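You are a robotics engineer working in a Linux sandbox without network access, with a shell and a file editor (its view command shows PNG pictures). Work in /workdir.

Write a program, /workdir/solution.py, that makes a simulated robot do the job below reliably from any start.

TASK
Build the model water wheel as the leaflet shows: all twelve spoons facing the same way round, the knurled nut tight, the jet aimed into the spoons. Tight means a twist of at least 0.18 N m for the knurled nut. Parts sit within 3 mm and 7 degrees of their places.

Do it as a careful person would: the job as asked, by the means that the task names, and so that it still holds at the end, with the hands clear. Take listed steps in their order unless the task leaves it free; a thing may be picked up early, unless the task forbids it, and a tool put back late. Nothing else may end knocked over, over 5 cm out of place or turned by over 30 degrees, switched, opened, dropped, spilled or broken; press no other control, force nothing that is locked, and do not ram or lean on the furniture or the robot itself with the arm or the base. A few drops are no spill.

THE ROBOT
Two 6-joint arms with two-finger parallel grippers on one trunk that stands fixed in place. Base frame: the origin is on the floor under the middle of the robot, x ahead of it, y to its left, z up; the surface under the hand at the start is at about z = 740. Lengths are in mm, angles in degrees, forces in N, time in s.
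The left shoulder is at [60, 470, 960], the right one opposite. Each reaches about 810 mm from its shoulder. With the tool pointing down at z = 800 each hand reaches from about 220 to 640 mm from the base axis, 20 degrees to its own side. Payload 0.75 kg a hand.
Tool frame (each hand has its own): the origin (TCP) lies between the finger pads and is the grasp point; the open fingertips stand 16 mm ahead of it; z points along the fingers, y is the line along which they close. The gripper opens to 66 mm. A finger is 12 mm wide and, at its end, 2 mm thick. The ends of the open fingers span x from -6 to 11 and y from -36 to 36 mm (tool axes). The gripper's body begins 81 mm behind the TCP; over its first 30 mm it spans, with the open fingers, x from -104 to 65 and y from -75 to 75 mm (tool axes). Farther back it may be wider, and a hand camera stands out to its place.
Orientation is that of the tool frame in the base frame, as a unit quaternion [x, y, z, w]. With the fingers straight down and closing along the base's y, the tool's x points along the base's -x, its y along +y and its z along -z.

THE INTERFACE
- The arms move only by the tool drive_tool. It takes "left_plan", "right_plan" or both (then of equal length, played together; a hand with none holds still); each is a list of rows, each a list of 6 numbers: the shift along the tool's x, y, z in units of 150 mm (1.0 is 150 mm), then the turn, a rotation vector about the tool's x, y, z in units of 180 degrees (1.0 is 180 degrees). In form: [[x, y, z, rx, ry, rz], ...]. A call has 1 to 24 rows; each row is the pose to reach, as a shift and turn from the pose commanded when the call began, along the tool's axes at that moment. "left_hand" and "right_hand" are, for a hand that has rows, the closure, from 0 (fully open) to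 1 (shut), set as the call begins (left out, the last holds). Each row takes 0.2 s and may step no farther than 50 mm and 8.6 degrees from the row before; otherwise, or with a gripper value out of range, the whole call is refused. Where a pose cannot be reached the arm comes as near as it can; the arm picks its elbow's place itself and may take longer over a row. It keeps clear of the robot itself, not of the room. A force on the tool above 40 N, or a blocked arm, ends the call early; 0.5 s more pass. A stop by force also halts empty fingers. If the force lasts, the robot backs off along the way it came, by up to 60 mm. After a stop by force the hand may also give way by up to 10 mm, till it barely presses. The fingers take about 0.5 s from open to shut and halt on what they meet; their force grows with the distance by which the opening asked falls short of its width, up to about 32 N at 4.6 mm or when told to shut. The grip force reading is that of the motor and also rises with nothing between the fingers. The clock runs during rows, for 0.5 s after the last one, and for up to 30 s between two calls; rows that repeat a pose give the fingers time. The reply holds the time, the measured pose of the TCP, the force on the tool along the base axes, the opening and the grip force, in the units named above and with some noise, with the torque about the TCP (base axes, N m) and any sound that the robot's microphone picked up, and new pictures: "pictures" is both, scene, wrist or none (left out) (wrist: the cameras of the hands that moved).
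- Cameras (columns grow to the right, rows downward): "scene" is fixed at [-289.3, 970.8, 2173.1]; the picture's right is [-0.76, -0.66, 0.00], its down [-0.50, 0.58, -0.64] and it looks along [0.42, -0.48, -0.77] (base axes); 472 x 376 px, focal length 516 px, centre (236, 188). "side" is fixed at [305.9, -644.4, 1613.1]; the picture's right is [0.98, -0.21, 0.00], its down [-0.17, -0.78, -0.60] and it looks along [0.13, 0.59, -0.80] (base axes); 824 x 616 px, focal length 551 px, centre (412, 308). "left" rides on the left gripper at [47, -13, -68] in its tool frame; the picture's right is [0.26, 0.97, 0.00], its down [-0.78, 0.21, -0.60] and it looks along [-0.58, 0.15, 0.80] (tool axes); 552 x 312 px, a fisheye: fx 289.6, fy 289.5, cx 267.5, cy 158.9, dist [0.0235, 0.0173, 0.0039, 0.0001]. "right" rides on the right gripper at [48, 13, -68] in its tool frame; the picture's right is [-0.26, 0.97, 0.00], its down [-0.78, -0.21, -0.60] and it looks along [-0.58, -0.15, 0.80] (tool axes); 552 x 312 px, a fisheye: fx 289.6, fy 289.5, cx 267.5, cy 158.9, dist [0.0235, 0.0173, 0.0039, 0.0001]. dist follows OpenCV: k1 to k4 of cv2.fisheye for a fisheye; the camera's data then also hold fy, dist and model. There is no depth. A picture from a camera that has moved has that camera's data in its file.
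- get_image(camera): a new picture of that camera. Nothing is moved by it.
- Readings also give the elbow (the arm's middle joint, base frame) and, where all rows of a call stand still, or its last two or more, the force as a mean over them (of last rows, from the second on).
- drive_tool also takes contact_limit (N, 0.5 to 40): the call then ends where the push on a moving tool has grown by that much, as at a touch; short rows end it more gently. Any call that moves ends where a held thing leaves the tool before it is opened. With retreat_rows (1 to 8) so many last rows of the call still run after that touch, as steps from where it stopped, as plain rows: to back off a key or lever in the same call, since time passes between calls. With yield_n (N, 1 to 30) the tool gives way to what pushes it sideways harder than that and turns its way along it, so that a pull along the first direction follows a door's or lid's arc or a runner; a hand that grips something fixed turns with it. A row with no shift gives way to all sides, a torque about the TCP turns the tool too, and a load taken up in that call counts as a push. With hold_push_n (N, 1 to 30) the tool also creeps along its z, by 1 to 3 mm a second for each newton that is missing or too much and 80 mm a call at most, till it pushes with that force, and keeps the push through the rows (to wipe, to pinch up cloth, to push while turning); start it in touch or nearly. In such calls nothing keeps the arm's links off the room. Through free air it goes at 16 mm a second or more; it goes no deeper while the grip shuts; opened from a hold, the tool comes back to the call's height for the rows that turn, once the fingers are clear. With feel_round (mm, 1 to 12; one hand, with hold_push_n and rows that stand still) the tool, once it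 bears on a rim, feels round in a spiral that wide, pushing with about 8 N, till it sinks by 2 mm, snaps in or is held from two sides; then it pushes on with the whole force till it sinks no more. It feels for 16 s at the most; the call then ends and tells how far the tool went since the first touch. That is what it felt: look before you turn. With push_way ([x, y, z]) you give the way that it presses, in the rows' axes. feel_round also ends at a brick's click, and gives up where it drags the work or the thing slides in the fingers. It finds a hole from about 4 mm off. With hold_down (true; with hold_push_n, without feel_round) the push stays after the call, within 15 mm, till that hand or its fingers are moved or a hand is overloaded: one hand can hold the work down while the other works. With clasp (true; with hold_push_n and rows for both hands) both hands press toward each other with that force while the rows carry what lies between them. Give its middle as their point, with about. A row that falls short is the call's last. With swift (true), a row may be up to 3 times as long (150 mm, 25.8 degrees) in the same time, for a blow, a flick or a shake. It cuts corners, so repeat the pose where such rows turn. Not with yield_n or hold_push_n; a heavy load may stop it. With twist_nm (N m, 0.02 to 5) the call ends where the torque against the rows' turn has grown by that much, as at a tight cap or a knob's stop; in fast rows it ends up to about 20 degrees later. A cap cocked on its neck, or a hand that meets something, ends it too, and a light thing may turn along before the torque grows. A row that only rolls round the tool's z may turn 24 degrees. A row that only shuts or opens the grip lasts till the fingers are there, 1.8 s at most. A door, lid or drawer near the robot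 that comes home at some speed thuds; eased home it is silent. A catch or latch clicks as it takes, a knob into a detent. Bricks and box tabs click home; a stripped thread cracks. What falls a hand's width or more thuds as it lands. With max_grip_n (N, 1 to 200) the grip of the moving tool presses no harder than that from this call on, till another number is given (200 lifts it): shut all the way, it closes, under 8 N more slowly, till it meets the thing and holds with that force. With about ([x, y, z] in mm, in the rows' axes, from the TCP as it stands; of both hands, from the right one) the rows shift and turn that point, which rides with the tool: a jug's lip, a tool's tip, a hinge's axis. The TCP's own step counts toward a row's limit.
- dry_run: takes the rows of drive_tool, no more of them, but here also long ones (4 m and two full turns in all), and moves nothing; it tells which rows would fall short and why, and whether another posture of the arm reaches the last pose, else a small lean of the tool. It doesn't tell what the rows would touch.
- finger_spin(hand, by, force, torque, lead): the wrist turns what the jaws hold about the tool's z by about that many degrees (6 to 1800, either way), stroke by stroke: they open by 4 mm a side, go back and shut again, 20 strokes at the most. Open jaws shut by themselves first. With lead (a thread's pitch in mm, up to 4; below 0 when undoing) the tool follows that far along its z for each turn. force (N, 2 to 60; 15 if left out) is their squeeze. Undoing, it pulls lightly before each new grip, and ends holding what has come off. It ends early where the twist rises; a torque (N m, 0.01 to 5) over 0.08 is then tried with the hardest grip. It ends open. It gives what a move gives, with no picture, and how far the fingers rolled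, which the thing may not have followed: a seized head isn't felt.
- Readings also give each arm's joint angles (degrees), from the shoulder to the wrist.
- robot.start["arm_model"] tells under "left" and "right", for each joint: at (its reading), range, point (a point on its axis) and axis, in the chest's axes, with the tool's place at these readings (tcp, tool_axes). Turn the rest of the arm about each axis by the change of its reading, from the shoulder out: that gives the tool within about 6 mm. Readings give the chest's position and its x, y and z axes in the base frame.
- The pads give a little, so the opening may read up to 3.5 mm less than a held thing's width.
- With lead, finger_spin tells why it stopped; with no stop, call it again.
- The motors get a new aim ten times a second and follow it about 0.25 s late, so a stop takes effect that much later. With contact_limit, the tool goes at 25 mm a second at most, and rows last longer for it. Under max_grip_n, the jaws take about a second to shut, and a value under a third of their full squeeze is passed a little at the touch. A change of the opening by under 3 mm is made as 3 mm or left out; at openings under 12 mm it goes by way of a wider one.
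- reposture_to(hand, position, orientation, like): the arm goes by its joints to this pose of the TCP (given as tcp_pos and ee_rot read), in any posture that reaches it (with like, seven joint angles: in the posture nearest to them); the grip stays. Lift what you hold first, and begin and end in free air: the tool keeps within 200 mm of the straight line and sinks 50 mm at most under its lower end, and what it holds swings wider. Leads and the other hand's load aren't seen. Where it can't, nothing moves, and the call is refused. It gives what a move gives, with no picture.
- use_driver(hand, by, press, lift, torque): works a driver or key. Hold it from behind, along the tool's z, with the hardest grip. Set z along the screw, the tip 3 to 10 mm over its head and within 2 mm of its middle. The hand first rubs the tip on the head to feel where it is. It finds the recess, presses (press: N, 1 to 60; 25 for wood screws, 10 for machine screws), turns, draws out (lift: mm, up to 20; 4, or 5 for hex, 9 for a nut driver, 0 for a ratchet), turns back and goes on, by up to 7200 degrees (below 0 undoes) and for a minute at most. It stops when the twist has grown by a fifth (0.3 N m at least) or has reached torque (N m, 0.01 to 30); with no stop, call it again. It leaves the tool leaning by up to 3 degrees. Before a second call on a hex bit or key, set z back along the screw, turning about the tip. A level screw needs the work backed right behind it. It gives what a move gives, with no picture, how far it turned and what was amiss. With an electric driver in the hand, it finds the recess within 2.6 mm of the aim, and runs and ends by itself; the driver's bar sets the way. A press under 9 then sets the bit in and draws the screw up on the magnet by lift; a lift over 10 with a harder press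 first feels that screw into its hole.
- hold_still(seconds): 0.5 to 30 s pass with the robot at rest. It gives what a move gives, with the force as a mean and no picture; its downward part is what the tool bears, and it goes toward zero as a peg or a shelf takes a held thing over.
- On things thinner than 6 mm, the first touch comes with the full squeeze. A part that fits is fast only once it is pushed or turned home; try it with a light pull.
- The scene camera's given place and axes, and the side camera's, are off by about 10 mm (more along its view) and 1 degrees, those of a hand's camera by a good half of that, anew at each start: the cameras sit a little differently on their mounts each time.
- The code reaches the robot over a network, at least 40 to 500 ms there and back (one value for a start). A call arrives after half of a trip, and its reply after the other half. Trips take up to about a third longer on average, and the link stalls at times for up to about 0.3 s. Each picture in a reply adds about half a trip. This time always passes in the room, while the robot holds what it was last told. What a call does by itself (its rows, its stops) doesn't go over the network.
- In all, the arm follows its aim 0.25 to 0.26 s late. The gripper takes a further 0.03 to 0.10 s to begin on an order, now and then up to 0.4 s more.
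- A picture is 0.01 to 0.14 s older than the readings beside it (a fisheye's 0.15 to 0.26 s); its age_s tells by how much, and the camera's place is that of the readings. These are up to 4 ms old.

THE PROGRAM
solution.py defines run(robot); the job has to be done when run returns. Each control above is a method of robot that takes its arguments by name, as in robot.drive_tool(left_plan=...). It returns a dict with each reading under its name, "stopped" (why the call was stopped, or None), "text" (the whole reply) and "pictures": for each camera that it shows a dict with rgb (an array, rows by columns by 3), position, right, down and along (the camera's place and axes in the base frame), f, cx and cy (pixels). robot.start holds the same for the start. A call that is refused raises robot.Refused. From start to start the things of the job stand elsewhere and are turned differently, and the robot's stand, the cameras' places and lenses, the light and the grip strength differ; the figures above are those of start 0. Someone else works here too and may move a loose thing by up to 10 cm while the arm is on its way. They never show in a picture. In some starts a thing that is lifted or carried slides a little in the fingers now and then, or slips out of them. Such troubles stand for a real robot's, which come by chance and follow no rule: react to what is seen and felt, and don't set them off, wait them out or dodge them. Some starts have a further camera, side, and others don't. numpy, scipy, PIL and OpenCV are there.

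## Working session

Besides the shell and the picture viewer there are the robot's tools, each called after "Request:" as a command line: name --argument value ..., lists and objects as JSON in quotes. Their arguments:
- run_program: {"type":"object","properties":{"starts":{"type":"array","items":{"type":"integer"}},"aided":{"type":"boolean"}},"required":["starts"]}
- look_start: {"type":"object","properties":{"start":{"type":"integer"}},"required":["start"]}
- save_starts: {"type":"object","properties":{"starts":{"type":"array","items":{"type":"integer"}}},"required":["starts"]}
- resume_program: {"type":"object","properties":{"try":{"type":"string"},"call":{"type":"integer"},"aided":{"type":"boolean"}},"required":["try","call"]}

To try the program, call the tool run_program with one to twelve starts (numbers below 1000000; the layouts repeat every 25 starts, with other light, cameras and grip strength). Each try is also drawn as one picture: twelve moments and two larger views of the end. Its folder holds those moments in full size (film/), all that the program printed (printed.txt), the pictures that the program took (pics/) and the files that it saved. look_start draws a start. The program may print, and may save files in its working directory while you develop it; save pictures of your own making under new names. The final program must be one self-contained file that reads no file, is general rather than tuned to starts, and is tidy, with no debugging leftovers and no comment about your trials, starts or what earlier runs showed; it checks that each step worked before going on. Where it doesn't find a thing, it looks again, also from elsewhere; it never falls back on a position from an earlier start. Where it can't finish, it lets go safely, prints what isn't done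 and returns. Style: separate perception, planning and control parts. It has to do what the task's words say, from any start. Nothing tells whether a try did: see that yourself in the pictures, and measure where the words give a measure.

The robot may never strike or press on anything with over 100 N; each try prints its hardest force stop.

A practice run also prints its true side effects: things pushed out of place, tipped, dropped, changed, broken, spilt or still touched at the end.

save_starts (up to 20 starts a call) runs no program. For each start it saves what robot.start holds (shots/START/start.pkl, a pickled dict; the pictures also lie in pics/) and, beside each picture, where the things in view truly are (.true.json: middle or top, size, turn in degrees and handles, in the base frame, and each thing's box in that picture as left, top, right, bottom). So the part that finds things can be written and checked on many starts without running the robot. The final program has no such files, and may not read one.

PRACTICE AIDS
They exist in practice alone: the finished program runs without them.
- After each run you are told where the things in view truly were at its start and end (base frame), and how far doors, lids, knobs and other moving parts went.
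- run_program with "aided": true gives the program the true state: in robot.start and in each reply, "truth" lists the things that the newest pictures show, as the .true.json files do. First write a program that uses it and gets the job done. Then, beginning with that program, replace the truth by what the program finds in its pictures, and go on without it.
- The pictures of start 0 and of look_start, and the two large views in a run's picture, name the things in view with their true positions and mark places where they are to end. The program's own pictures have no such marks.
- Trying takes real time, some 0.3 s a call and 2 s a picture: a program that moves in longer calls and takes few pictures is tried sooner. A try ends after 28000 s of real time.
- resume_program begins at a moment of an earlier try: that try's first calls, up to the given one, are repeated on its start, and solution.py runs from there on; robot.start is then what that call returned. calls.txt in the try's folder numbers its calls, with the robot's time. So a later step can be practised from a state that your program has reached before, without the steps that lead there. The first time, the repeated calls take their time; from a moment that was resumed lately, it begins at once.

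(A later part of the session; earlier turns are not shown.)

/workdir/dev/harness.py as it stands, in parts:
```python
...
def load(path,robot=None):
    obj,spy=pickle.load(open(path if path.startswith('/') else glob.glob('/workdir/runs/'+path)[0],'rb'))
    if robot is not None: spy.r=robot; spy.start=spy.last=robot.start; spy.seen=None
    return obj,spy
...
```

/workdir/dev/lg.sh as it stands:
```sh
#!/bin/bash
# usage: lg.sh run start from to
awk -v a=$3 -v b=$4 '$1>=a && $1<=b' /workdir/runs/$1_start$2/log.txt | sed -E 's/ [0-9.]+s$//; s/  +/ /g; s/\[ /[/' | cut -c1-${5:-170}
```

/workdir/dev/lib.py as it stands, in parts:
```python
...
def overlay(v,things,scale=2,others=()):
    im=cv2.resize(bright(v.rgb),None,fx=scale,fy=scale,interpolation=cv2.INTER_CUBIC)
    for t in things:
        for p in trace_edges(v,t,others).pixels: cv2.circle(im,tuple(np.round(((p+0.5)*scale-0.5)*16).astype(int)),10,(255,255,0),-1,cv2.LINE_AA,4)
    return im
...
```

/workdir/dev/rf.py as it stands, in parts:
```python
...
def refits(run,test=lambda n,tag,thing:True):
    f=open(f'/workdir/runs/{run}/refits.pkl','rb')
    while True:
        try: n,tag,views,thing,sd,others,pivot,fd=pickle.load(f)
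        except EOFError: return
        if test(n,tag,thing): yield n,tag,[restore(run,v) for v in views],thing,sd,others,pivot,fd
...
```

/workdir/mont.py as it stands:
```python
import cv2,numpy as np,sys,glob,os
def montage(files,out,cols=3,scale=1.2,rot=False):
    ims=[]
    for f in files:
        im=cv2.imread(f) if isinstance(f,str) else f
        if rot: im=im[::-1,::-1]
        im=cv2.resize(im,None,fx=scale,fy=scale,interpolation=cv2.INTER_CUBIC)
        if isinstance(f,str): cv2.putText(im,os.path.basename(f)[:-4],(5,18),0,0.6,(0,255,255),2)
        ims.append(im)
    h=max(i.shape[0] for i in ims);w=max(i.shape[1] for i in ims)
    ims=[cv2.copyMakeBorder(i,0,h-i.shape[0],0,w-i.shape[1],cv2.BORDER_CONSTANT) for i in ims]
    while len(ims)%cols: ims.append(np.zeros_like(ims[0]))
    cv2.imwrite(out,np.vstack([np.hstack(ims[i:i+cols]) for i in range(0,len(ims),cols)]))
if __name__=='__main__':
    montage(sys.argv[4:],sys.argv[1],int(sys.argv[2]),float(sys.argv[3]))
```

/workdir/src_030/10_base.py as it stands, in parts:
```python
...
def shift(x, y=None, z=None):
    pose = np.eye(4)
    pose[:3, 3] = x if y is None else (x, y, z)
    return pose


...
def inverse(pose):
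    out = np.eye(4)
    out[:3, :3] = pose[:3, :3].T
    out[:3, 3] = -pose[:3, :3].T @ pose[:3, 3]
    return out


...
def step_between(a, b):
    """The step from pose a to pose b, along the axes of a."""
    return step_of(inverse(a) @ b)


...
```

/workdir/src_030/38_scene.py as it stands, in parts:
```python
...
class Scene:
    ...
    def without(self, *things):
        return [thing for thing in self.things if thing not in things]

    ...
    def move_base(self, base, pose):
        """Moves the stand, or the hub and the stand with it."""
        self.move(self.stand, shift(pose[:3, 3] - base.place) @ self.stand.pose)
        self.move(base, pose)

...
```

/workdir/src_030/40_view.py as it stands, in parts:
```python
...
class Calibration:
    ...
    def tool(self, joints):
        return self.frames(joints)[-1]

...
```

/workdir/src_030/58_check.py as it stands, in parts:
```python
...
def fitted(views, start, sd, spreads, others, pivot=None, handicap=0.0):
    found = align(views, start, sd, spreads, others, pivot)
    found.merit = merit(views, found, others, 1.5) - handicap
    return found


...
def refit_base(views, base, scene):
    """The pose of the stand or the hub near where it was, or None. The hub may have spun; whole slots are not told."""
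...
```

```bash
cd /workdir; cat src/64_plan.py
```

```text
# ----------------------------------------------------------------------------------------------------------------
# Planning: which hand takes a part how, and passes it on where
# ----------------------------------------------------------------------------------------------------------------

OTHER = {LEFT: RIGHT, RIGHT: LEFT}
STAND_OFF, LIFT, HOVER = 30.0, 30.0, 14.0
PASS_COST, SHORTLIST = 4.0, 24
LEAST_ROOM, TIGHT_ROOM = 1.8, 0.3
MOST_DRAW, DRAG_LENGTH = 42.0, 25.0

# Where hands may meet: the cost, x and y from the axle, and the height over the table.
MEETING_PLACES = ((0, -90, 170, 90), (0.3, -90, 170, 130), (0.6, -130, 110, 130), (1, -120, -150, 130),
                  (1.5, -130, 0, 170))
ALL_TURNS = np.array([nudge(np.r_[0, 0, 0, turn])
                      for turn in Rotation.random(1500, np.random.default_rng(0)).as_rotvec(degrees=True)])

# A hand and its grip; meeting is the pose at which it gets the part from the other hand.
Hold = namedtuple('Hold', 'side grip meeting askew', defaults=(None, STRAIGHT))
Way = namedtuple('Way', 'cost holds')
Stroke = namedtuple('Stroke', 'cost side grip headings')
Drag = namedtuple('Drag', 'cost side tool move')


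def backed(tool, times=1):
    return tool @ shift(0, 0, -times * STAND_OFF)


def arrival(part, hold):
    """The pose of the tool at which the fingers shut on a part."""
    return part.pose @ hold.grip.pose @ hold.askew


def reach_costs(calibration, *poses):
    """The cost of postures; each of the sets of poses has to be within reach."""
    joints = [calibration.rough_joints(some) for some in poses]
    room = np.min([joint_room(some) for some in joints], 0)
    elbow, twist = np.nan_to_num(joints[0][..., 2]), np.nan_to_num(joints[0][..., 3])
    costs = 3 * np.exp(-np.maximum(room, 0) / 7) + 2 * np.exp((LEAST_JOINTS[2] - elbow) / 25) + (twist / 90) ** 2
    return np.where(room > 2, costs, np.inf)


def squeeze_costs(room, least=LEAST_ROOM):
    return np.where(room > least, 4 * np.exp((least - np.maximum(room, least)) / 1.5), np.inf)


@cache
def swept_points(width, gap):
    return np.r_[approach_points(gap), finger_points(width)].astype(np.float32)


# Where room is tight, the sloping backs of the fingers may rub by so much, for each of the swept points.
RUB = np.clip(abs(swept_points(0, 0)[:, 1]) - 1.4, 0, 2.5) * (swept_points(0, 0)[:, 2] > 0)


def grip_points(grips):
    """For each grip, the points (in the part's frame) that the hand takes up as it comes and shuts."""
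    return np.array([apply(grip.pose, swept_points(grip.width, grip.gap)) for grip in grips], np.float32)


@cache
def askew_grips(shape):
    """For each way of coming askew, the grips of a shape as the hand then comes, with what that costs."""
    found = []
    for askew in ASKEW:
        grips = [grip._replace(pose=grip.pose @ askew) for grip in grips_of(shape)]
        room = shape.distances(grip_points([grip._replace(width=grip.gap) for grip in grips])).min(1)
        extras = squeeze_costs(room, TIGHT_ROOM) + np.linalg.norm(step_of(askew)[3:]) / 20
        found.append([grip._replace(cost=grip.cost + extra) for grip, extra in zip(grips, extras)])
    return found


def shortlist(costs, count=SHORTLIST):
    return [k for k in np.argsort(costs)[:count] if np.isfinite(costs[k])]


def cheapest(ways):
    return sorted(ways, key=lambda way: way.cost)


def pair_costs(grip, others):
    """How hard it is for two hands to have a part at once, the one by this grip and the other by each of those."""
    costs = np.full(len(others), np.inf)
    apart = [k for k, other in enumerate(others) if angle_between(grip.pose[:3, 2], other.pose[:3, 2]) > 55]
    if apart:
        hand = hand_things(grip.pose, grip.gap) + hand_things(grip.pose, grip.width)[1:]
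        costs[apart] = squeeze_costs(distances_to(hand, grip_points([others[k] for k in apart])).min(1), 2.0)
    return costs


def joined(heads, tails):
    """For each way of one hold, the best of the tails to which it can pass the part."""
    found = []
    for side in OTHER:
        own = [way for way in heads if way.holds[0].side == side]
        fitting = [way for way in tails if way.holds[0].side != side][:SHORTLIST]
        if own and fitting:
            grips = [way.holds[0].grip for way in own]
            costs = np.array([tail.cost + pair_costs(tail.holds[0].grip, grips) for tail in fitting])
            found += [Way(way.cost + PASS_COST + costs[best, k], way.holds + fitting[best].holds)
                      for k, (way, best) in enumerate(zip(own, costs.argmin(0))) if np.isfinite(costs[best, k])]
    return cheapest(found)


class Planner:
    """Finds the ways by which parts get from where they are into their seats.

    tried holds the poses of the tool at which it has reached for a part. If one is still there, that did not work.
    """

    def __init__(self, scene, calibrations):
        self.scene, self.calibrations, self.tried = scene, calibrations, []

    def repeat_costs(self, tools):
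        apart = (tools[:, None] @ shift(PINCH) - np.reshape(self.tried, (-1, 4, 4)) @ shift(PINCH)) / [0.5, 0.5, 0.5, 8]
        return 6 * np.exp(-np.square(apart).sum((2, 3))).sum(1)

    def room_costs(self, poses, grips, things, least=LEAST_ROOM, rub=0.0):
        """For the hand with each grip on the part at each pose. It may come close to what is under it."""
        if not len(grips):
            return np.zeros(0)
        room = self.scene.room(apply_each(poses, grip_points(grips)) + 1.3 * UP, things)
        return squeeze_costs((room + rub).min(1), least)

    def pick_costs(self, side, part, grips, others, tight=False):
        tools = part.pose @ np.array([grip.pose for grip in grips])
        costs = reach_costs(self.calibrations[side], tools, backed(tools), shift(0, 0, LIFT) @ tools)
        costs += [grip.cost for grip in grips] + 2 * (1 + tools[:, 2, 2]) + 12 * tight * abs(tools[:, 2, 1])
        costs += self.repeat_costs(tools)
        costs[tools[:, 2, 2] > -0.4] = np.inf
        some = np.flatnonzero(np.isfinite(costs))
        least, rub = (TIGHT_ROOM, RUB) if tight else (LEAST_ROOM, 0.0)
        costs[some] += self.room_costs(part.pose, [grips[k] for k in some], others, least, rub)
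        return costs

    def picks(self, part, sides, tight):
        """The ways of one hold by which a part can be taken from where it lies, with good room or tight."""
        grips, others, ways = grips_of(part.shape), self.scene.without(part), []
        for side in sides:
            costs = np.array([self.pick_costs(side, part, some, others, tight)
                              for some in (askew_grips(part.shape) if tight else [grips])])
            ways += [Way(cost, (Hold(side, grip, askew=ASKEW[k] if tight else STRAIGHT),))
                     for grip, cost, k in zip(grips, costs.min(0), costs.argmin(0)) if np.isfinite(cost)]
        return cheapest(ways)

    def drag_move(self, part):
        """The level move of a part, through free room, after most of which it is clearly easier to take; or None."""
        others, points = self.scene.without(part), apply(part.pose, part.shape.outline) + 3 * UP
        least = min(self.scene.room(points, others).min() - 0.5, 1)

        def is_free(move):
            way = points + np.outer([0.15, 0.4, 0.65, 0.9], move)[:, None]
            return (self.scene.room(way, others).min() > least and self.scene.on_table(way).all()
                    and unrest(part.at(shift(move) @ part.pose), others) < unrest(part, others) + 0.05)

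        def cost(move):
            moved, flat = part.at(shift(0.6 * move) @ part.pose), points * [1, 1, 0] + (points[:, 2].min() + 3) * UP
            picks = np.concatenate([self.pick_costs(side, moved, grips_of(part.shape), others) for side in OTHER])
            return np.minimum(np.sort(picks)[:4], 10).mean() - min(distances_to(others, flat + 0.6 * move).min(), 8)

        best = min(filter(is_free, np.c_[circle(DRAG_LENGTH, 12), np.zeros(12)]), key=cost, default=None)
        return best if best is not None and cost(best) < cost(np.zeros(3)) - 2 else None

    def drag(self, part):
        """How shut fingertips, pressed on the middle of a part, can draw it to where it can be gripped; or None."""
        move = None if self.scene.on_wheel(part) else self.drag_move(part)
        if move is None:
            return None
        points = apply(part.pose, part.shape.points)
        weights = np.exp((points - part.centre)[:, 2] - np.linalg.norm((points - part.centre)[:, :2], axis=1) / 2)
        ridge = np.r_[np.average(points[:, :2], 0, weights), points[weights.argmax(), 2]]
        tools = np.array([shift(ridge - 1.5 * unit(move)) @ grip.pose for grip in PRESS_GRIPS])
        hands = apply_each(tools, approach_points(0)) + 2 * UP
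        room = self.scene.room(np.array([hands, hands + move]), self.scene.without(part)).min((0, 2))
        common = squeeze_costs(room, 1.0) + self.repeat_costs(tools) + [grip.cost for grip in PRESS_GRIPS]
        common += 3 * abs(tools[:, :3, 0] @ part.pose[:3, 0]) * (part.shape is SPOON)
        found = []
        for side in OTHER:
            costs = common + reach_costs(self.calibrations[side], tools, backed(tools), shift(move) @ tools)
            found += [Drag(costs[k], side, tools[k], move) for k in shortlist(costs, 1)]
        return min(found, key=lambda item: item.cost, default=None)

    def in_turn(self, parts):
        """Some loose parts: those on the wheel first, then the easiest to take; those last on which another lies."""
        def cost(part):
            above = apply(part.pose, part.shape.outline) + np.multiply.outer([4, 9, 16, 25], UP)[:, None]
            covered = distances_to([other for other in parts if other is not part], above).min() < 0.5
            ease = min([way.cost for way in self.picks(part, OTHER, False)], default=50)
            return ease + 200 * covered - 100 * self.scene.on_wheel(part)
        return sorted(parts, key=cost)

    def goal_costs(self, side, shape, grips, goals):
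        """For each goal and grip, the cost of the arm's postures while it seats the part."""
        tools = goals[:, None] @ np.array([grip.pose for grip in grips])
        hovering = shift(0, 0, seat_of(shape).entry + HOVER) @ tools
        costs = reach_costs(self.calibrations[side], tools, hovering, backed(tools))
        costs[tools[..., 2, 2] > -0.45] = np.inf
        camera_low = np.maximum(-tools[..., 2, 0], 0)
        costs += [root_cost(grip) for grip in grips] if shape is SPOON else 8 * camera_low
        some = np.isfinite(costs)
        costs[some] += np.maximum(0, 12 - self.scene.off_leaflet(apply_each(tools[some], PALM.corners)).min(-1))
        return costs

    def nearest_goal(self, side, joints, shape, grip, goals):
        """The number of the goal that suits a grip, and the arm's present joints, best."""
        lengths = travel(joints, self.calibrations[side].rough_joints(goals @ grip.pose))
        return np.argmin(self.goal_costs(side, shape, [grip], goals)[:, 0] + np.nan_to_num(lengths) / 250)

    def seated(self, ways, shape, goals, things, least=LEAST_ROOM):
        """Those of some ways of one hold that can end in a seat (taken or not), with that added to their costs."""
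        found, things = [], [thing for thing in things if thing not in self.scene.seated(shape)]
        for side in OTHER:
            own = [way for way in ways if way.holds[0].side == side]
            if own:
                costs = self.goal_costs(side, shape, [way.holds[0].grip for way in own], goals)
                best, costs = costs.argmin(0), costs.min(0)
                some = np.flatnonzero(np.isfinite(costs))
                costs[some] += self.room_costs(goals[best[some]], [own[k].holds[0].grip for k in some], things, least)
                found += [Way(way.cost + cost, way.holds) for way, cost in zip(own, costs) if np.isfinite(cost)]
        return cheapest(found)

    def meeting(self, shape, grips, things):
        """The cost of the best pose of a part at which the hands can have it by these grips (by side), and the pose."""
        stand = self.scene.stand
        middle = np.mean([apply(grip.pose, PINCH) for grip in grips.values()], 0)
        points = np.concatenate([apply(grip.pose, hand_points(grip.gap)) for grip in grips.values()] + [shape.outline])
        best = (np.inf, None)
        for extra, x, y, height in MEETING_PLACES:
            if extra < best[0] - 1:
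                place = shift(max(stand.place[0] + x, 340), stand.place[1] + y, TABLE + height)
                poses = place @ ALL_TURNS @ shift(-middle)
                costs = sum((reach_costs(self.calibrations[side], poses @ grip.pose, poses @ backed(grip.pose, 2))
                             for side, grip in grips.items()), extra)
                some = np.array(shortlist(costs, 16), int)
                for k in some[self.scene.room(apply_each(poses[some], points), things).min(1) > ROUTE_ROOM][:1]:
                    best = min(best, (costs[k], poses[k]), key=lambda item: item[0])
        return best

    def met(self, way, shape, things):
        """The way with a place for each of its passes."""
        cost, holds = way.cost, way.holds[:1]
        for giver, taker in zip(way.holds, way.holds[1:]):
            extra, pose = self.meeting(shape, {giver.side: giver.grip, taker.side: taker.grip}, things)
            cost, holds = cost + 0.5 * extra, holds + (taker._replace(meeting=pose),)
        return Way(cost, holds)

    def way(self, shape, firsts, goals, things, least=LEAST_ROOM):
        """The best way from one of the first holds to one of the goals, with up to two passes; or None."""
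        if not len(goals):
            return None
        found, tails = self.seated(firsts, shape, goals, things, least)[:1], None
        spare = [Way(grip.cost, (Hold(side, grip),)) for side in OTHER for grip in grips_of(shape)]
        for passes in (1, 2):
            if not firsts or found and found[0].cost < firsts[0].cost + passes * (PASS_COST + 2):
                break
            tails = self.seated(spare, shape, goals, things) if tails is None else joined(spare, tails)
            met = (self.met(way, shape, things) for way in joined(firsts, tails)[:SHORTLIST])
            found = cheapest(found + list(itertools.islice((way for way in met if np.isfinite(way.cost)), 3)))
        return found[0] if found else None

    def way_from_table(self, part, goals, sides=tuple(OTHER)):
        things = self.scene.without(part)
        ways = (self.way(part.shape, self.picks(part, sides, tight), goals, things) for tight in (False, True))
        return next(filter(None, ways), None)

    def way_from_hand(self, side, shape, grip, goals):
        return self.way(shape, [Way(0.0, (Hold(side, grip),))], goals, self.scene.things, least=-1.0)

    def stroke(self, side, grips, frame, things, most):
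        """The grip, and the headings from first to last, of a long clockwise turn of a frame about its z; or None."""
        step, calibration = 5, self.calibrations[side]
        headings = np.arange(720, 0, -step)
        turns = frame @ np.array([rz(angle) for angle in headings[:360 // step]])
        found = []
        for grip in grips:
            joints = calibration.rough_joints(turns @ grip.pose)
            costs = reach_costs(calibration, turns @ grip.pose, turns @ backed(grip.pose))
            free = (joint_room(joints) > 6) & (abs(joints - np.roll(joints, 1, 0)).max(1) < 3 * step)
            free[free] = self.scene.room(apply_each(turns[free] @ grip.pose, hand_points(grip.gap)), things).min(1) > 9
            costs[~free] = np.inf
            for count in range(7, most // step + 2, 6):
                means = np.lib.stride_tricks.sliding_window_view(np.tile(costs, 2), count).mean(1)[:len(turns)]
                first = means.argmin()
                cost = means[first] + grip.cost - count * step / 30
                found += [Stroke(cost, side, grip, headings[first:first + count])] if np.isfinite(cost) else []
        return min(found, key=lambda stroke: stroke.cost, default=None)

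    def wheel_turn(self, hold, slots, free):
        """By how many slots the wheel should be turned (anticlockwise), for a hold to get at its free slots."""
        costs = self.goal_costs(hold.side, SPOON, [hold.grip], slots)[:, 0]
        handy = costs < costs.min() + 1.2
        if handy[free].any():
            return 0
        return max(range(-SLOTS // 2, SLOTS // 2),
                   key=lambda count: (handy & np.roll(free, count)).sum() - abs(count) / 9)

    def steadyings(self, side):
        """The best grips by which a hand can keep the wheel from turning, each with its cost and its spoon."""
        grips = pinches(shift(32, 0, 0) @ rx(180), STEM_WIDTH, (-45, -55), (1.0,))
        found = []
        for spoon in self.scene.seated(SPOON):
            tools = spoon.pose @ np.array([grip.pose for grip in grips])
            costs = (reach_costs(self.calibrations[side], tools, backed(tools))
                     + self.room_costs(spoon.pose, grips, self.scene.without(spoon)))
            found += [(cost, spoon, grip) for cost, grip in zip(costs, grips) if np.isfinite(cost)]
        return sorted(found, key=lambda item: item[0])[:12]

    def tightening(self, nut):
        """The best stroke to turn the nut, with the spoon and the grip by which the other hand holds; or None."""
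        found = []
        for side in OTHER:
            for cost, spoon, grip in self.steadyings(OTHER[side]):
                holder = hand_things(spoon.pose @ grip.pose, grip.gap)
                stroke = self.stroke(side, NUT_GRIPS, shift(nut.place), holder, 120)
                found += [(stroke.cost + 0.4 * cost, stroke, spoon, grip)] if stroke else []
        return min(found, key=lambda item: item[0])[1:] if found else None

    def stand_shift(self, stand, home):
        """The shift of the stand, not far from its home, after which a hand will get at the socket; or None."""
        ways = [Way(0.0, (Hold(side, grip),)) for side in OTHER for grip in grips_of(NOZZLE)]

        def cost(move):
            pose = shift(move) @ stand.pose
            wheel = Thing(WHEEL, pose @ seat_of(HUB).poses[0])
            found = self.seated(ways, NOZZLE, pose @ seat_of(NOZZLE).poses, [stand.at(pose), wheel], TIGHT_ROOM)
            return found[0].cost if found else np.inf

        moves = [home + apply(rz(veer), [-MOST_DRAW, 0, 0]) - stand.place for veer in range(-20, 21, 10)]
        moves = [move for move in moves if np.linalg.norm(move) < MOST_DRAW + 5
                 and distances_to(self.scene.without(stand), apply(stand.pose, STAND.outline) + move).min() > 2]
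        best = min(moves, key=cost, default=None)
        return best if moves and cost(np.zeros(3)) > cost(best) + 3 else None

    def free_spots(self, radius):
        """Flat spots on the table or on a mat, with so much free room round them."""
        (x0, y0), (x1, y1) = self.scene.bounds + [[radius + 30], [-radius - 30]]
        spots = np.mgrid[x0:x1:12, y0:y1:12, TABLE:TABLE + MAT + 1:MAT].reshape(3, -1).T
        rings = np.array([np.c_[circle(share * radius), np.full(24, 6)] for share in (0, 0.4, 0.75, 1)])
        room = self.scene.room(spots[:, None, None] + rings, self.scene.things)
        return spots[(room > 4).all((1, 2)) & (room[:, :-1] < 8).all((1, 2))]

    def resting_pose(self, side, load, points):
        """A pose of the tool at which its load lies low on a free, flat spot; or None. The points are those of both."""
        turns = ALL_TURNS[ALL_TURNS[:, 2, 2] < -0.4] @ shift(-load.centre)
        lows = apply_each(turns, points)[..., 2].min(1)
        handy = SHOULDERS[side] + [380, 100 * INWARD[side], 0]
        spots = [(np.linalg.norm((spot - handy)[:2]) - 4 * margin, spot)
                 for margin in (0, 25) for spot in self.free_spots(load.shape.radius + margin)]
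        for _, spot in sorted(spots, key=lambda item: item[0])[:60]:
            poses = np.array([shift(spot - low * UP) for low in lows]) @ turns
            for k in shortlist(reach_costs(self.calibrations[side], poses, backed(poses)) - lows / 2, 8):
                if self.scene.room(apply(poses[k], points) + 4 * UP, self.scene.things).min() > 2:
                    return poses[k]
        return None
```

```bash
cd /workdir/dev; export OMP_NUM_THREADS=1 OPENBLAS_NUM_THREADS=1; cat rf.py; cat > t60.py <<'E'
from rf import *
R=[r for r in refits('032_start75',lambda n,tag,name:230<=n<=290)] if 0 else None
E
sed -n 1,40p lib.py
```

```text
from main import *
@cache
def index(run,side):
    fs=sorted(glob.glob(f'/workdir/runs/{run}/pics/*_{side}.json'),key=lambda f:int(f.split('/')[-1].split('_')[0])); J=[json.load(open(f)) for f in fs]
    return fs,np.array([[*j['position'],*np.multiply(j['along'],100)] for j in J])
@cache
def clock(run):
    fs=sorted(glob.glob(f'/workdir/runs/{run}/pics/*.json'),key=lambda f:int(f.split('/')[-1].split('_')[0])); N=[int(f.split('/')[-1].split('_')[0]) for f in fs]
    n=max(int(f.split('/')[-1][1:5]) for f in glob.glob(f'/workdir/runs/{run}/o*.jpg')); return [0,n],[0,max(N)]
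def restore(run,v):
    if v.rgb is None:
        fs,P=index(run,v.calibration.side); c=tool_pose(v.calibration.side,v.joints)@v.calibration.mount
        d=np.linalg.norm(P-np.r_[c[:3,3],100*c[:3,2]],axis=1); N=np.array([int(f.split('/')[-1].split('_')[0]) for f in fs])
        k=np.argmin(d+0.02*abs(N-np.interp(v.n,*clock(run)))); v.file=fs[k][:-4]+'png'
        v.rgb=np.ascontiguousarray(cv2.imread(v.file)[...,::-1]); v.locate()
    return v
def refits(run,test=lambda n,tag,thing:True):
    f=open(f'/workdir/runs/{run}/refits.pkl','rb')
    while True:
        try: n,tag,views,thing,sd,others,pivot,fd=pickle.load(f)
        except EOFError: return
        if test(n,tag,thing): yield n,tag,[restore(run,v) for v in views],thing,sd,others,pivot,fd
import importlib.util
def raw(name,file):
    import ast
    t=ast.parse(open(glob.glob(f'/workdir/src/{file}*')[0]).read()); d=[x for x in t.body if getattr(x,'name','')==name]
    exec(compile(ast.Module(d,[]),name,'exec'),vars(lib)); return getattr(lib,name)
for _n in ('refit','refit_loose','refit_held','either_way','refit_seated','refit_base','filled_slots'): globals()[_n]=raw(_n,'58')
import sys,glob,pickle,time,json,os
sys.path[:0]=['/workdir/dev','/workdir']
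for _f in sorted(glob.glob('/workdir/src/*.py')): exec(compile(open(_f).read(),_f,'exec'))
from mont import montage
np.set_printoptions(suppress=True,linewidth=200,precision=2)
def load_survey(s):
    f=sorted(glob.glob(f'/workdir/runs/*_start{s}/survey.pkl'))[-1]; out,mounts=pickle.load(open(f,'rb'))
    C={k:Calibration(k,m) for k,m in mounts.items()}
    V=[View(o['picture'],C[o['side']],o['joints'],o['gap']) for o in out]
    return V,C,out
def bright(rgb,g=0.75): return (255*(rgb[...,::-1]/255.)**g).astype(np.uint8)
def overlay(v,things,scale=2,others=()):
    im=cv2.resize(bright(v.rgb),None,fx=scale,fy=scale,interpolation=cv2.INTER_CUBIC)
    for t in things:
        for p in trace_edges(v,t,others).pixels: cv2.circle(im,tuple(np.round(((p+0.5)*scale-0.5)*16).astype(int)),10,(255,255,0),-1,cv2.LINE_AA,4)
    return im
def closeup(v,things,P,half,size=400,others=(),draw=True):
    z=unit(P-v.place); x=unit(np.cross(v.pose[:3,1],z)); y=np.cross(z,x); g=np.linspace(-half,half,size)
    m=v.pixels(P+g[None,:,None]*x+g[:,None,None]*y).astype(np.float32)
    im=bright(cv2.remap(v.rgb,m,None,cv2.INTER_LANCZOS4))
    for t in things if draw else ():
        d=trace_edges(v,t,others).points-v.place; d=d*(np.linalg.norm(P-v.place)/(d@z))[:,None]
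        for p in (np.c_[d@x,d@y]+half)/(2*half)*(size-1): cv2.circle(im,tuple(np.round(p*16).astype(int)),12,(255,255,0),-1,cv2.LINE_AA,4)
    return im
def mosaic(V,z=750,step=1.5,xr=(200,760),yr=(-620,620)):
    x,y=np.meshgrid(np.arange(xr[1],xr[0],-step),np.arange(yr[1],yr[0],-step),indexing='ij'); P=np.stack([x,y,0*x+z],-1); acc=0;n=0
    for v in V:
        px=v.pixels(P); d=P-v.place; w=v.shows(px)*(-unit(d)[...,2])**6; acc=acc+sample(v.rgb,px)*w[...,None]; n=n+w
    return bright(acc/(n[...,None]+1e-9))
def load_cal(s):
    V,C,out=load_survey(s); e,P=pickle.load(open(f'/workdir/v/cal{s}.pkl','rb'))
    for k in C: C[k].errors,C[k].wood=e[k]
    for v in V: v.locate()
    W=[Thing(a,p) for a,p in zip((RACK,TRAY,STAND),P)]
    T={}
    for o in out:
        for t in o['truth']: T[(t['name'],tuple(t['centre'])) if 'spoon' in t['name'] else t['name']]=t
    return V,C,W,T
SH={k.name:k for k in(RACK,TRAY,STAND,*LOOKS)}
def load_leaf(s): return Thing(LEAFLET,pickle.load(open(f'/workdir/v/leaf{s}.pkl','rb')))
```

```bash
cd /workdir/dev; export OMP_NUM_THREADS=1 OPENBLAS_NUM_THREADS=1; cat > t60.py <<'E'
from rf import *
job,spy,k=pickle.load(open('/workdir/runs/032_start75/ck_8.pkl','rb'))
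sc=job.scene; hub=sc.all(HUB)[0]
tiles=[]
for n,tag,V,thing,sd,others,pivot,fd in refits('032_start75',lambda n,tag,t:235<=n<=270):
    v=V[-1]
    if tag=='base': sc.move_base(hub,fd.pose); continue
    loc=inverse(hub.pose)@fd.pose
    print(n,'tcp',v.tool[:3,3],'root in hub frame r,z',np.hypot(*loc[:2,3]).round(1),(loc[2,3]-15.2).round(1),'pitch',np.degrees(np.arcsin(loc[2,0])).round(1),'roll',np.degrees(np.arcsin(loc[2,1])).round(1))
    if n in (237,249,254,267):
        v.blinds=[fd]
        p=refit_base([v],hub,sc); print('   base',None if p is None else step_between(hub.pose,p))
        for dz in (0,4,8,12,16,20,24):
            f=fitted([v],hub.at(shift(0,0,dz)@hub.pose),np.array([2,2,2,2,2,2.]),WIDE,sc.without(hub)); print('     ',dz,round(f.merit,2),step_between(hub.pose,f.pose))
        tiles.append(overlay(v,[hub,fd],2))
cv2.imwrite('../v/a.png',np.vstack([np.hstack(tiles[:2]),np.hstack(tiles[2:])])[:, :])
E
python3 t60.py
```

```text
235 tcp [369.54 108.66 887.75] root in hub frame r,z 158.1 72.5 pitch 19.2 roll -47.4
236 tcp [440.14  11.11 832.71] root in hub frame r,z 33.6 26.4 pitch 0.4 roll -0.4
237 tcp [438.68  11.09 824.48] root in hub frame r,z 35.0 18.5 pitch 0.6 roll -1.7
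   base [-0.21  0.13 -0.03 -0.02  0.    0.03]
      0 0.98 [-0.11  0.05  0.13 -0.57 -0.37  0.01]
      4 0.96 [-0.01 -0.14  1.49 -1.02 -1.09  0.22]
      8 0.93 [ 0.1  -0.39  2.76 -1.26 -1.97  0.19]
      12 0.59 [-1.25 -0.87  9.75 -0.27 -1.64 -1.8 ]
      16 0.53 [-0.32  0.24 15.14  0.44 -0.46  0.3 ]
      20 0.48 [-1.46 -1.05 19.76 -0.68  0.8   0.37]
      24 0.45 [-2.19 -0.67 23.8   0.69  0.08  0.36]
249 tcp [438.25  14.81 834.25] root in hub frame r,z 37.3 42.2 pitch -21.0 roll -2.7
   base [-0.01  0.16  0.01  0.03  0.05 -2.42]
      0 0.9 [ 0.01  0.07  0.24 -0.37  0.05 -2.26]
      4 0.92 [ 0.27 -0.08  1.52 -0.43 -1.21 -2.37]
      8 0.87 [ 0.29 -0.08  3.13 -0.57 -2.11 -2.05]
      12 0.62 [-1.35 -0.44  9.57 -0.8  -0.92  1.03]
      16 0.56 [-0.19 -0.21 15.37  0.2  -0.55  0.69]
      20 0.56 [-0.92 -0.81 18.94  0.04 -0.39  0.16]
      24 0.47 [-1.95 -2.08 23.37 -1.03  0.27 -0.77]
253 tcp [510.09 -62.29 835.22] root in hub frame r,z 35.7 28.8 pitch -0.3 roll -2.1
254 tcp [510.74 -62.53 825.74] root in hub frame r,z 35.8 18.9 pitch -0.0 roll -0.0
   base [ 1.11  0.67  0.29  0.31 -0.01 -0.36]
      0 1.0 [ 1.03  0.6   0.18  0.06 -0.52 -0.14]
      4 0.98 [ 1.21  0.84  1.61  0.89 -0.72 -0.22]
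      8 0.92 [ 1.64  1.46  5.2   2.04 -1.39  0.62]
      12 0.8 [ 1.85  1.96  8.7   3.13 -1.92  1.45]
      16 0.56 [-0.17  1.37 15.04  0.37 -0.49  0.47]
      20 0.48 [-0.1   0.55 19.59  0.54  0.83 -0.05]
      24 0.45 [-0.24 -0.01 24.    0.15  0.14  0.36]
267 tcp [509.11 -61.76 817.57] root in hub frame r,z 35.6 10.0 pitch 0.8 roll -0.1
   base [ 0.31  0.17  0.88  0.25  0.08 -1.01]
      0 0.96 [ 0.27  0.07  0.72 -0.36 -0.22 -0.88]
      4 0.97 [ 0.43  0.36  2.13  0.4  -0.41 -0.78]
      8 0.9 [ 0.7   0.79  4.55  1.49 -0.92 -0.46]
      12 0.74 [ 0.77  1.66  8.6   2.91 -1.31  0.92]
      16 0.55 [-2.19  2.24 14.87  2.54  1.56  1.51]
      20 0.45 [-1.24  0.68 20.35  0.15  0.84  0.78]
      24 0.45 [-0.7   0.13 23.3   0.34 -0.1  -0.54]
270 tcp [501.87 -30.1  824.34] root in hub frame r,z 41.8 19.6 pitch -6.9 roll 15.2
```

View /workdir/v/a.png

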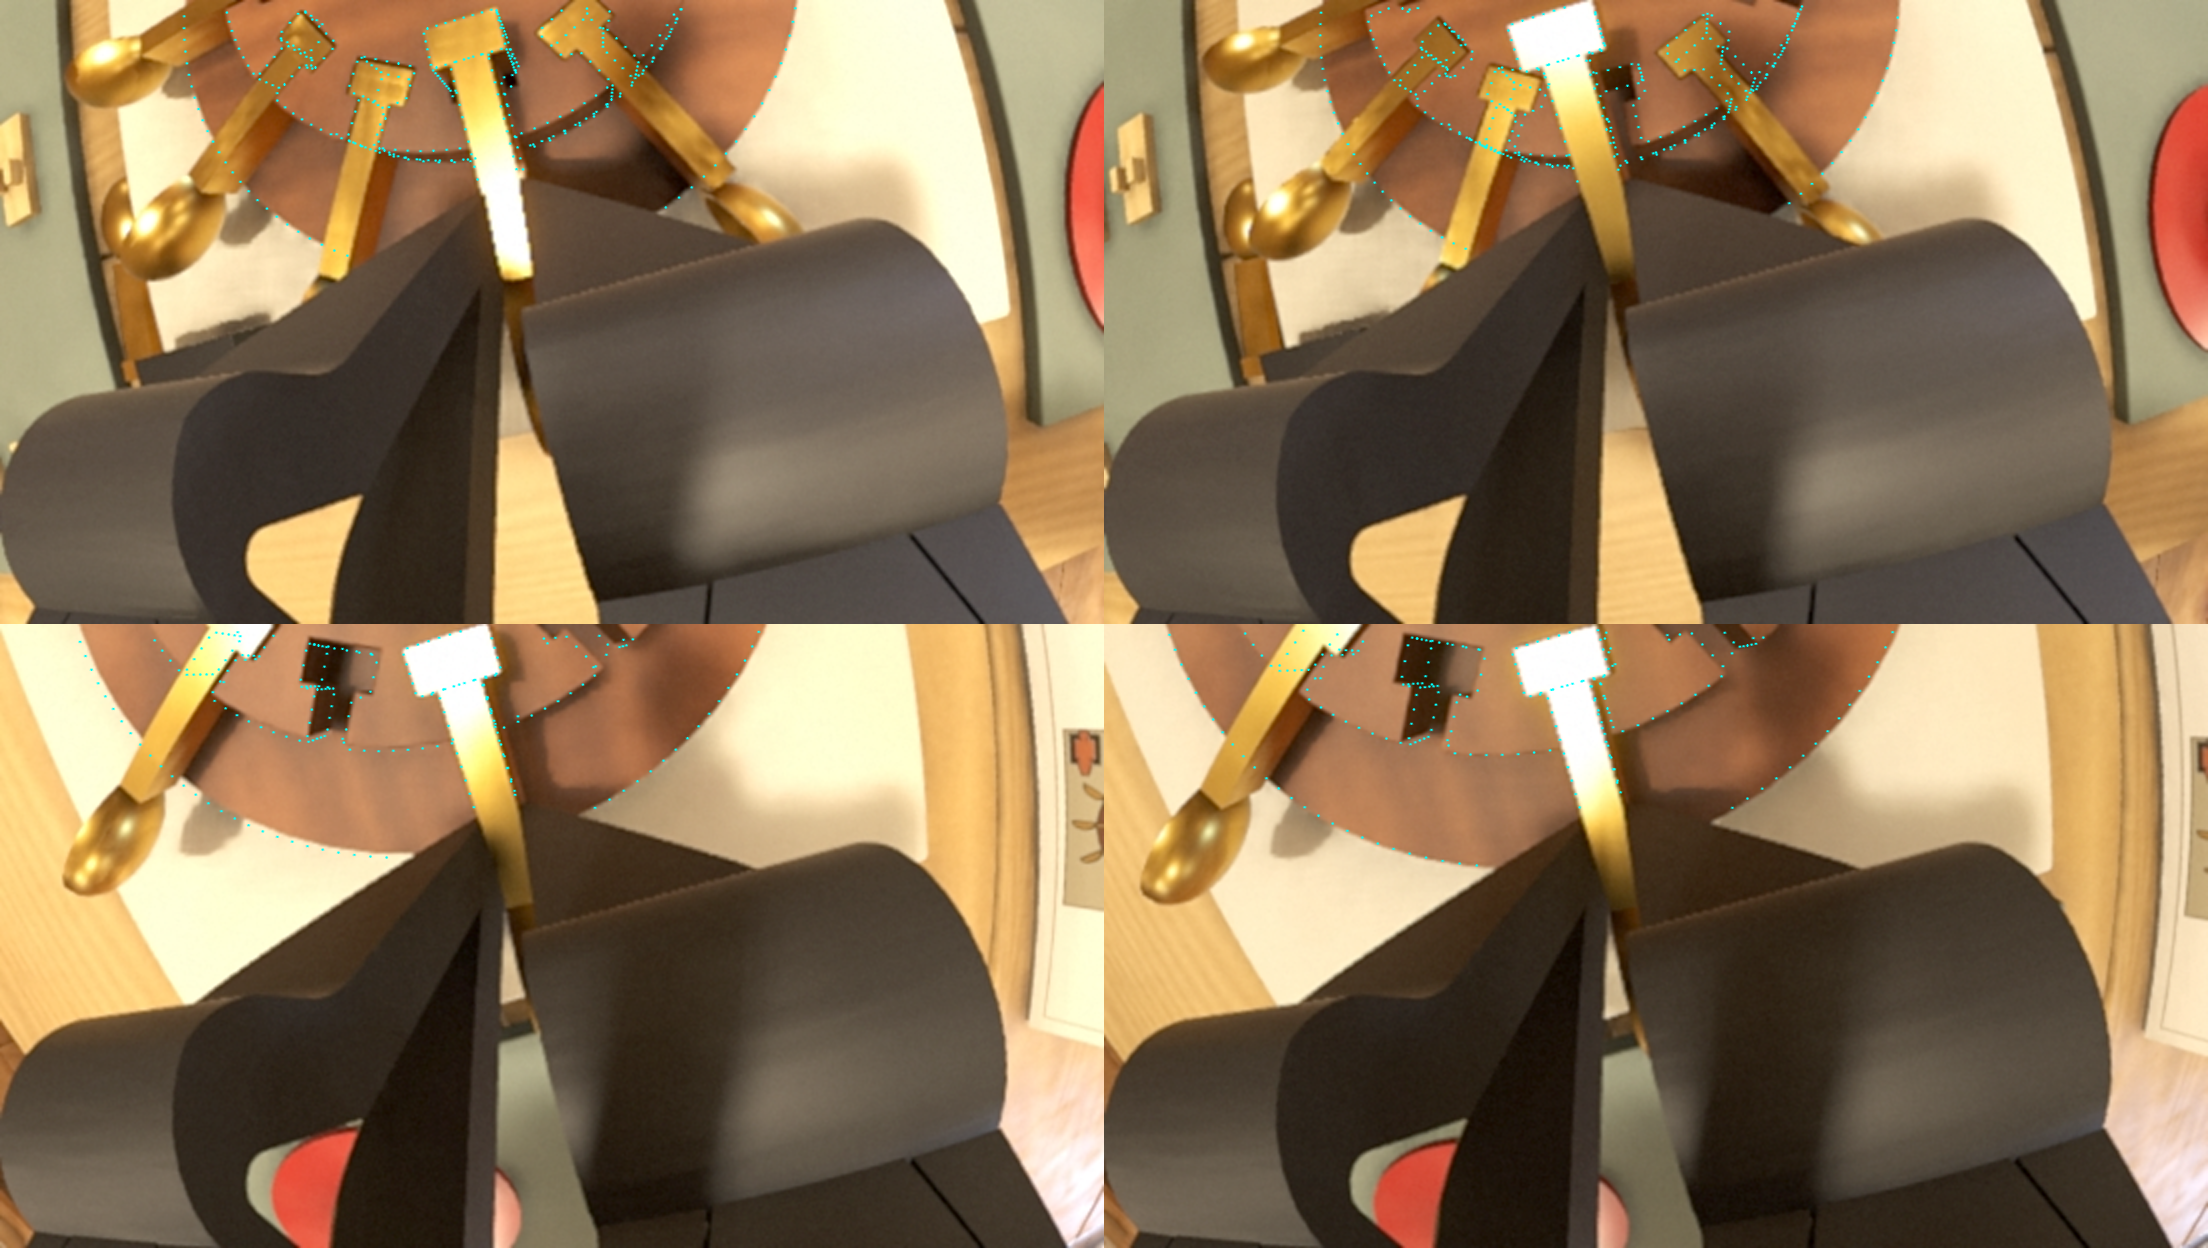

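```bash
cd /workdir; echo 75; dev/lg.sh 032 75 625 800 150 | grep -v "way from\|held\|offered\|pass_over"; echo; dev/lg.sh 032 75 880 930 150; echo 77; dev/lg.sh 032 77 395 470 150
```

```text
75
630 base hub l 2 m 0.98 [-0.4 0.6 -0.4 -0.1 -0.1 0.6] 
630 CENSUS XXXX..XXXXXX XXXXX..XXXXX [1. 1. 1. 1. 1. -1. -1. 1. 1. 1. 1. 0.8]
633 loose spoon l 2 m 1.01 [-0.1 0.1 1.1 -7.7 0.2 2.8] 
635 loose spoon l 3 m 0.98 [0.1 0. 0.5 -5. -0.3 -0.2] 
639 reach [-0.2 0.2 0.4 -0. 0. 0.1]
640 shut l gap 0.00 of 13.80
640 TROUBLE the left hand did not get hold
642 chose spoon [471.9 162.6 744.7]
645 loose spoon l 2 m 1.03 [0.1 2.9 0.2 -2. 3.4 -0.8] 
648 loose spoon l 3 m 1.03 [-0.2 -0.3 -0.5 1.7 0.2 1.1] 
668 reach [0.9 -2.9 4.8 -0.2 0.3 0.1]
668 TROUBLE something is in the way of the left hand
670 chose spoon [471.8 165.1 744.5]
673 loose spoon l 2 m 1.08 [-0.1 0.1 0.6 0.9 -0.1 0. ] 
676 loose spoon l 3 m 1.08 [0.1 -0.1 0.1 1.2 -0.3 -0.1] 
696 reach [-1.1 -1.1 6.4 -0.2 -0. -0.3]
696 TROUBLE something is in the way of the left hand
698 chose spoon [471.7 165.1 745.2]
701 loose spoon l 2 m 0.97 [-0.7 0.2 0.7 1.9 -0.9 -0.5] 
703 loose spoon l 3 m 0.99 [0.1 -0.2 -0. -0.4 -0.1 0.1] 
723 reach [1.1 -0.8 3.1 -0.4 0.5 0.2]
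723 TROUBLE something is in the way of the left hand
725 chose spoon [471.2 165.1 745.9]
728 loose spoon l 2 m 1.06 [-0.6 0.5 -2.3 -2.8 1.2 0.5] 
731 loose spoon l 3 m 1.01 [0.1 -0.1 -0. -0.3 0.2 -0.3] 
751 reach [-1. -1.2 5. 0.1 -0.1 -0.1]
751 TROUBLE something is in the way of the left hand
753 chose spoon [470.6 165.6 743.6]
757 loose spoon l 2 m 1.00 [0.7 -0.5 1.7 0.7 -0.5 0.6] 
759 loose spoon l 3 m 1.01 [0.1 0. 0.1 0.3 -0.2 -0.5] 
771 reach [1.6 -0.9 1.9 0. 0.3 0.3]
772 shut l gap 14.00 of 13.80
781 reach [-0.1 -0.4 0.6 0. -0.1 -0.1]
782 shut r gap 6.10 of 6.10
790 base hub r 1 m 0.97 [0.4 -0.9 0.1 0. 0.1 -2.2] 
791 base hub r 2 m 1.02 [-0. -0. -0.1 0. -0. -0.2] 
795 lower 0.6,0.8,15.1 -0.0,0.3,11.6 0.0,-0.1,2.9 -0.1,-0.1,-2.3
797 seated spoon r 1 m 1.05 [-1.1 0.7 0.8 -5.1 -0.5 0.7] lead 32
797 STEP 15 fit spoon 12
797 chose spoon [358.1 389.2 754. ]
797 turn_wheel -30

880 lower -2.6,0.9,18.7 -3.0,0.2,15.4 o-1.4,0.2,13.3 o2.4,1.2,7.0 1.7,0.1,5.5 0.5,0.0,3.5 o0.3,-0.3,2.9 o-0.5,-0.0,2.8 o-1.0,-0.3,2.3
882 seated spoon r 1 m 0.81 [-0.8 -0. 2. -2.9 3.2 0.7] lead 16
882 STEP 16 check the spoons
890 base hub l 4 m 0.88 [0.2 -0.7 0.6 -0. -0. -0.3] 
890 seated spoon l 4 m 0.88 [-0.5 -0.5 -0.3 0.2 1.7 -0.7] lead 2
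892 base hub l 2 m 0.96 [-0.1 0.3 -0.1 0. -0. -0.1] 
892 seated spoon l 2 m 1.05 [-0.3 -0.3 -0.6 -1.6 4.3 0. ] lead 45
892 seated spoon l 4 m 0.91 [-0.6 -1. -0.8 -0.8 3.2 0. ] lead 39
892 seated spoon l 4 m 0.92 [0. -1. 1.9 -3.8 2.4 -0.1] lead 21
892 seated spoon l 4 m 0.90 [0.5 -1.1 -0.5 0.6 3.7 0. ] lead 37
892 seated spoon l 4 m 0.92 [-0. -0.6 -0.5 1.2 1.3 -0.5] lead 29
892 seated spoon l 4 m 0.89 [1. -0.6 0.3 0.9 1.8 -0.5] lead 11
892 seated spoon l 4 m 0.93 [-0.7 -0.6 -1.9 1. 1.5 -0.1] lead 27
892 seated spoon l 4 m 0.80 [-0.4 -0. -3.3 -0.4 8.6 -0.3] lead 24 OFF
894 base hub l 2 m 0.99 [0.1 0.6 0.1 0.1 -0.1 0.4] 
894 seated spoon l 2 m 1.00 [-0. 0.9 0.6 0.5 10.5 -1.5] lead 40 OFF
894 loose spoon l 2 m 1.09 [-0.2 -0.3 -0.3 -0. 7.8 1. ] 
894 TROUBLE the spoon is not in its place
894 way from_table 3.1 R:F-x31l-15cr
894 chose spoon [396.4 -25.5 796.9]
900 loose spoon r 2 m 1.01 [0.8 0.2 -1.2 -1.5 0. -0. ] 
900 way from_table 4.0 R:F-x31l-15cr
903 loose spoon r 3 m 0.99 [-0.2 -0.1 -0.2 -1.4 -0.7 -0. ] 
907 reach [-0. 0.3 -0.6 0.1 -0. -0.1]
908 shut r gap 5.00 of 6.10
909 held spoon r 1 m 0.79 [-0.7 -0.6 1.9 -0.7 2. -0.3] gap 5.0
909 way from_hand 1.8 R:F-x31l-13cr
910 held spoon r 1 m 0.78 [-0.1 -0.1 1.4 0.7 3.3 -0.7] gap 5.0
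910 base hub r 1 m 0.92 [-0.2 0.1 -0.4 -0.1 0.1 -0.4] 
911 held spoon r 1 m 0.77 [-0.1 -0.1 1.4 0.7 3.3 -0.7] gap 5.0
911 base hub r 2 m 1.02 [-0.2 0.1 -0.3 0. -0. 0.1] 
915 lower -0.3,1.3,15.7 -0.3,0.4,10.0 -0.6,0.5,3.1 -0.8,0.2,0.7
917 seated spoon r 1 m 0.98 [0.7 -0.1 -0.3 -4.1 1.7 -0.1] lead 29
925 base hub l 4 m 0.94 [0.5 -0.8 0.3 -0. 0. -0.1] 
925 seated spoon l 4 m 0.89 [-0.4 -0.5 0.5 -1.1 2.4 -0.3] lead 11
925 seated spoon l 4 m 0.94 [-0.5 -0.9 -0.5 -1. 1.6 -0.2] lead 31
925 seated spoon l 4 m 0.95 [0.2 -0.4 1.5 -1.8 3.7 -0.3] lead 26
925 seated spoon l 4 m 0.96 [0.3 -0.2 -0.5 -0.3 3.2 -0.1] lead 40
925 seated spoon l 4 m 0.99 [0. -0.3 0.1 1.2 2.6 -0.3] lead 37
925 seated spoon l 4 m 0.95 [0.4 -0.2 0.9 2.4 1. -0.7] lead 13
925 seated spoon l 4 m 0.96 [0.5 -0.1 -0.1 1.1 2.1 0.3] lead 27
925 seated spoon l 4 m 0.92 [0.6 0.8 -1. -1.4 1.4 0.5] lead 26
925 seated spoon l 4 m 0.94 [-0.1 1. -1.2 0. 3.1 -0.6] lead 21
925 seated spoon l 4 m 0.97 [-0.3 0.6 -0.4 -0.3 2.8 -0.1] lead 21
925 seated spoon l 4 m 0.92 [-1. 0.8 -0. -0. 3.6 -0.1] lead 10
925 seated spoon l 4 m 0.94 [-0.3 0.4 -0.1 0.7 3.4 -0.1] lead 29
925 STEP 17 fit the cover
925 way from_table 1.9 R:w48l15
925 chose cover [413.4 -205.5 757.9]
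77
399 held spoon r 1 m 0.90 [1.5 -0.2 -1.1 -0.7 0.3 0.1] gap 5.0
399 way from_hand 2.0 R:F-x33l-15cr
402 held spoon r 1 m 0.88 [0.7 1.2 1.2 -3.7 0.2 0.1] gap 4.8
402 base hub r 1 m 0.89 [-0.3 0.5 0.4 -0. -0.1 -1.2] 
403 held spoon r 1 m 0.88 [0.6 1.2 1.5 -3.7 0.4 -0. ] gap 4.8
403 base hub r 2 m 0.91 [0.1 -0.3 0. -0. 0. 0.1] 
409 lower 0.6,-0.5,15.9 -0.0,-0.3,9.1 0.7,-0.3,3.7 -0.2,-0.3,3.2 o-0.4,0.4,2.5 o-0.3,0.2,2.7
410 TROUBLE the right arm cannot reach that
412 held spoon r 1 m 0.88 [0.6 1.1 1.4 -3.9 0.2 0.2] gap 4.8
414 base hub r 2 m 1.01 [0.5 -0.2 -0.8 0.1 0. 0.2] 
414 way from_hand 3.2 R:F-x33l-15cr
415 held spoon r 1 m 0.87 [0.6 1.1 1.3 -3.7 0.3 0.1] gap 4.8
415 base hub r 3 m 1.00 [-0.1 0.1 0. -0.1 -0.1 -0. ] 
416 held spoon r 1 m 0.87 [0.6 1.1 1.4 -3.8 0. 0.1] gap 4.8
416 base hub r 4 m 0.96 [-0.1 0.1 0.1 0. -0.1 -0.1] 
422 lower 0.1,-0.1,16.6 0.2,0.2,8.0 -0.0,0.4,4.4 -0.5,0.5,2.7 o-0.4,0.2,2.7 o-0.5,0.2,2.8
423 TROUBLE the right arm cannot reach that
425 held spoon r 1 m 0.89 [0.5 1. 1.5 -3.8 0.3 0.3] gap 4.8
427 base hub r 2 m 1.01 [-0. -0.7 0.4 0. 0.1 0.8] 
427 way from_hand 2.8 R:F-x32l-15cr
428 held spoon r 1 m 0.86 [0.5 1. 1.4 -3.8 0.1 0.1] gap 4.8
428 base hub r 3 m 0.99 [-0. 0.2 0. 0. -0. -0. ] 
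429 held spoon r 1 m 0.89 [0.5 1. 1.5 -3.7 0.1 0.1] gap 4.8
429 base hub r 4 m 0.97 [-0. 0.1 -0. -0. -0. -0.2] 
433 lower -0.2,1.3,18.6 -1.4,1.6,18.4 o-2.5,1.2,18.5 o1.1,-1.0,13.6
434 TROUBLE the right arm cannot reach that
436 held spoon r 1 m 0.86 [0.7 0.9 1. -2.5 0.5 0.2] gap 4.8
438 base hub r 2 m 0.99 [-0.1 -0.5 -0.6 0. 0.1 -0.9] 
438 way from_hand 2.8 R:F-x33l-14cr
439 held spoon r 1 m 0.85 [0.7 0.9 0.9 -2.4 0.6 0.2] gap 4.8
439 base hub r 3 m 0.98 [-0. -0.1 0.1 0.1 0. 0. ] 
440 held spoon r 1 m 0.88 [0.6 1. 1.6 -3.8 0.3 0.1] gap 4.8
440 base hub r 4 m 0.97 [-0.1 0. 0.1 -0. -0.1 -0. ] 
446 lower -0.6,-0.2,16.2 -0.4,-0.2,10.0 -0.5,-0.2,5.8 -1.1,0.2,3.3 o-1.1,-0.0,3.2 o-1.1,-0.2,3.7
447 TROUBLE the right arm cannot reach that
449 held spoon r 1 m 0.89 [0.5 0.9 1.4 -3.7 0.5 0.2] gap 4.8
451 base hub r 2 m 1.02 [0.9 0.3 0.6 -0.1 0.1 0.4] 
451 way from_hand 3.1 R:F-x32l-15cr
452 held spoon r 1 m 0.89 [0.5 0.9 1.4 -3.7 0.3 0.1] gap 4.8
452 base hub r 3 m 0.99 [-0.1 0.1 0.3 0. -0.1 -0.2] 
453 held spoon r 1 m 0.89 [0.5 0.9 1.5 -3.7 0.3 0.1] gap 4.8
453 base hub r 4 m 0.94 [-0.1 0.1 0.2 0. -0.1 -0.2] 
457 lower -0.1,-0.2,16.3 -0.3,-0.6,9.8 0.2,-0.5,4.6 -0.5,-0.3,1.6
459 seated spoon r 1 m 1.00 [0.7 0.3 -0. -1.6 2.3 1. ] lead 28
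459 STEP 14 fit spoon 11
459 way from_table 9.5 L:E+x4l30cb > R:F-x31l-15cr
459 chose spoon [350. 383.3 753.3]
459 turn_wheel -180
462 base hub r 2 m 0.96 [-0.3 1.3 0.7 -0.2 0.1 0.6] 
```

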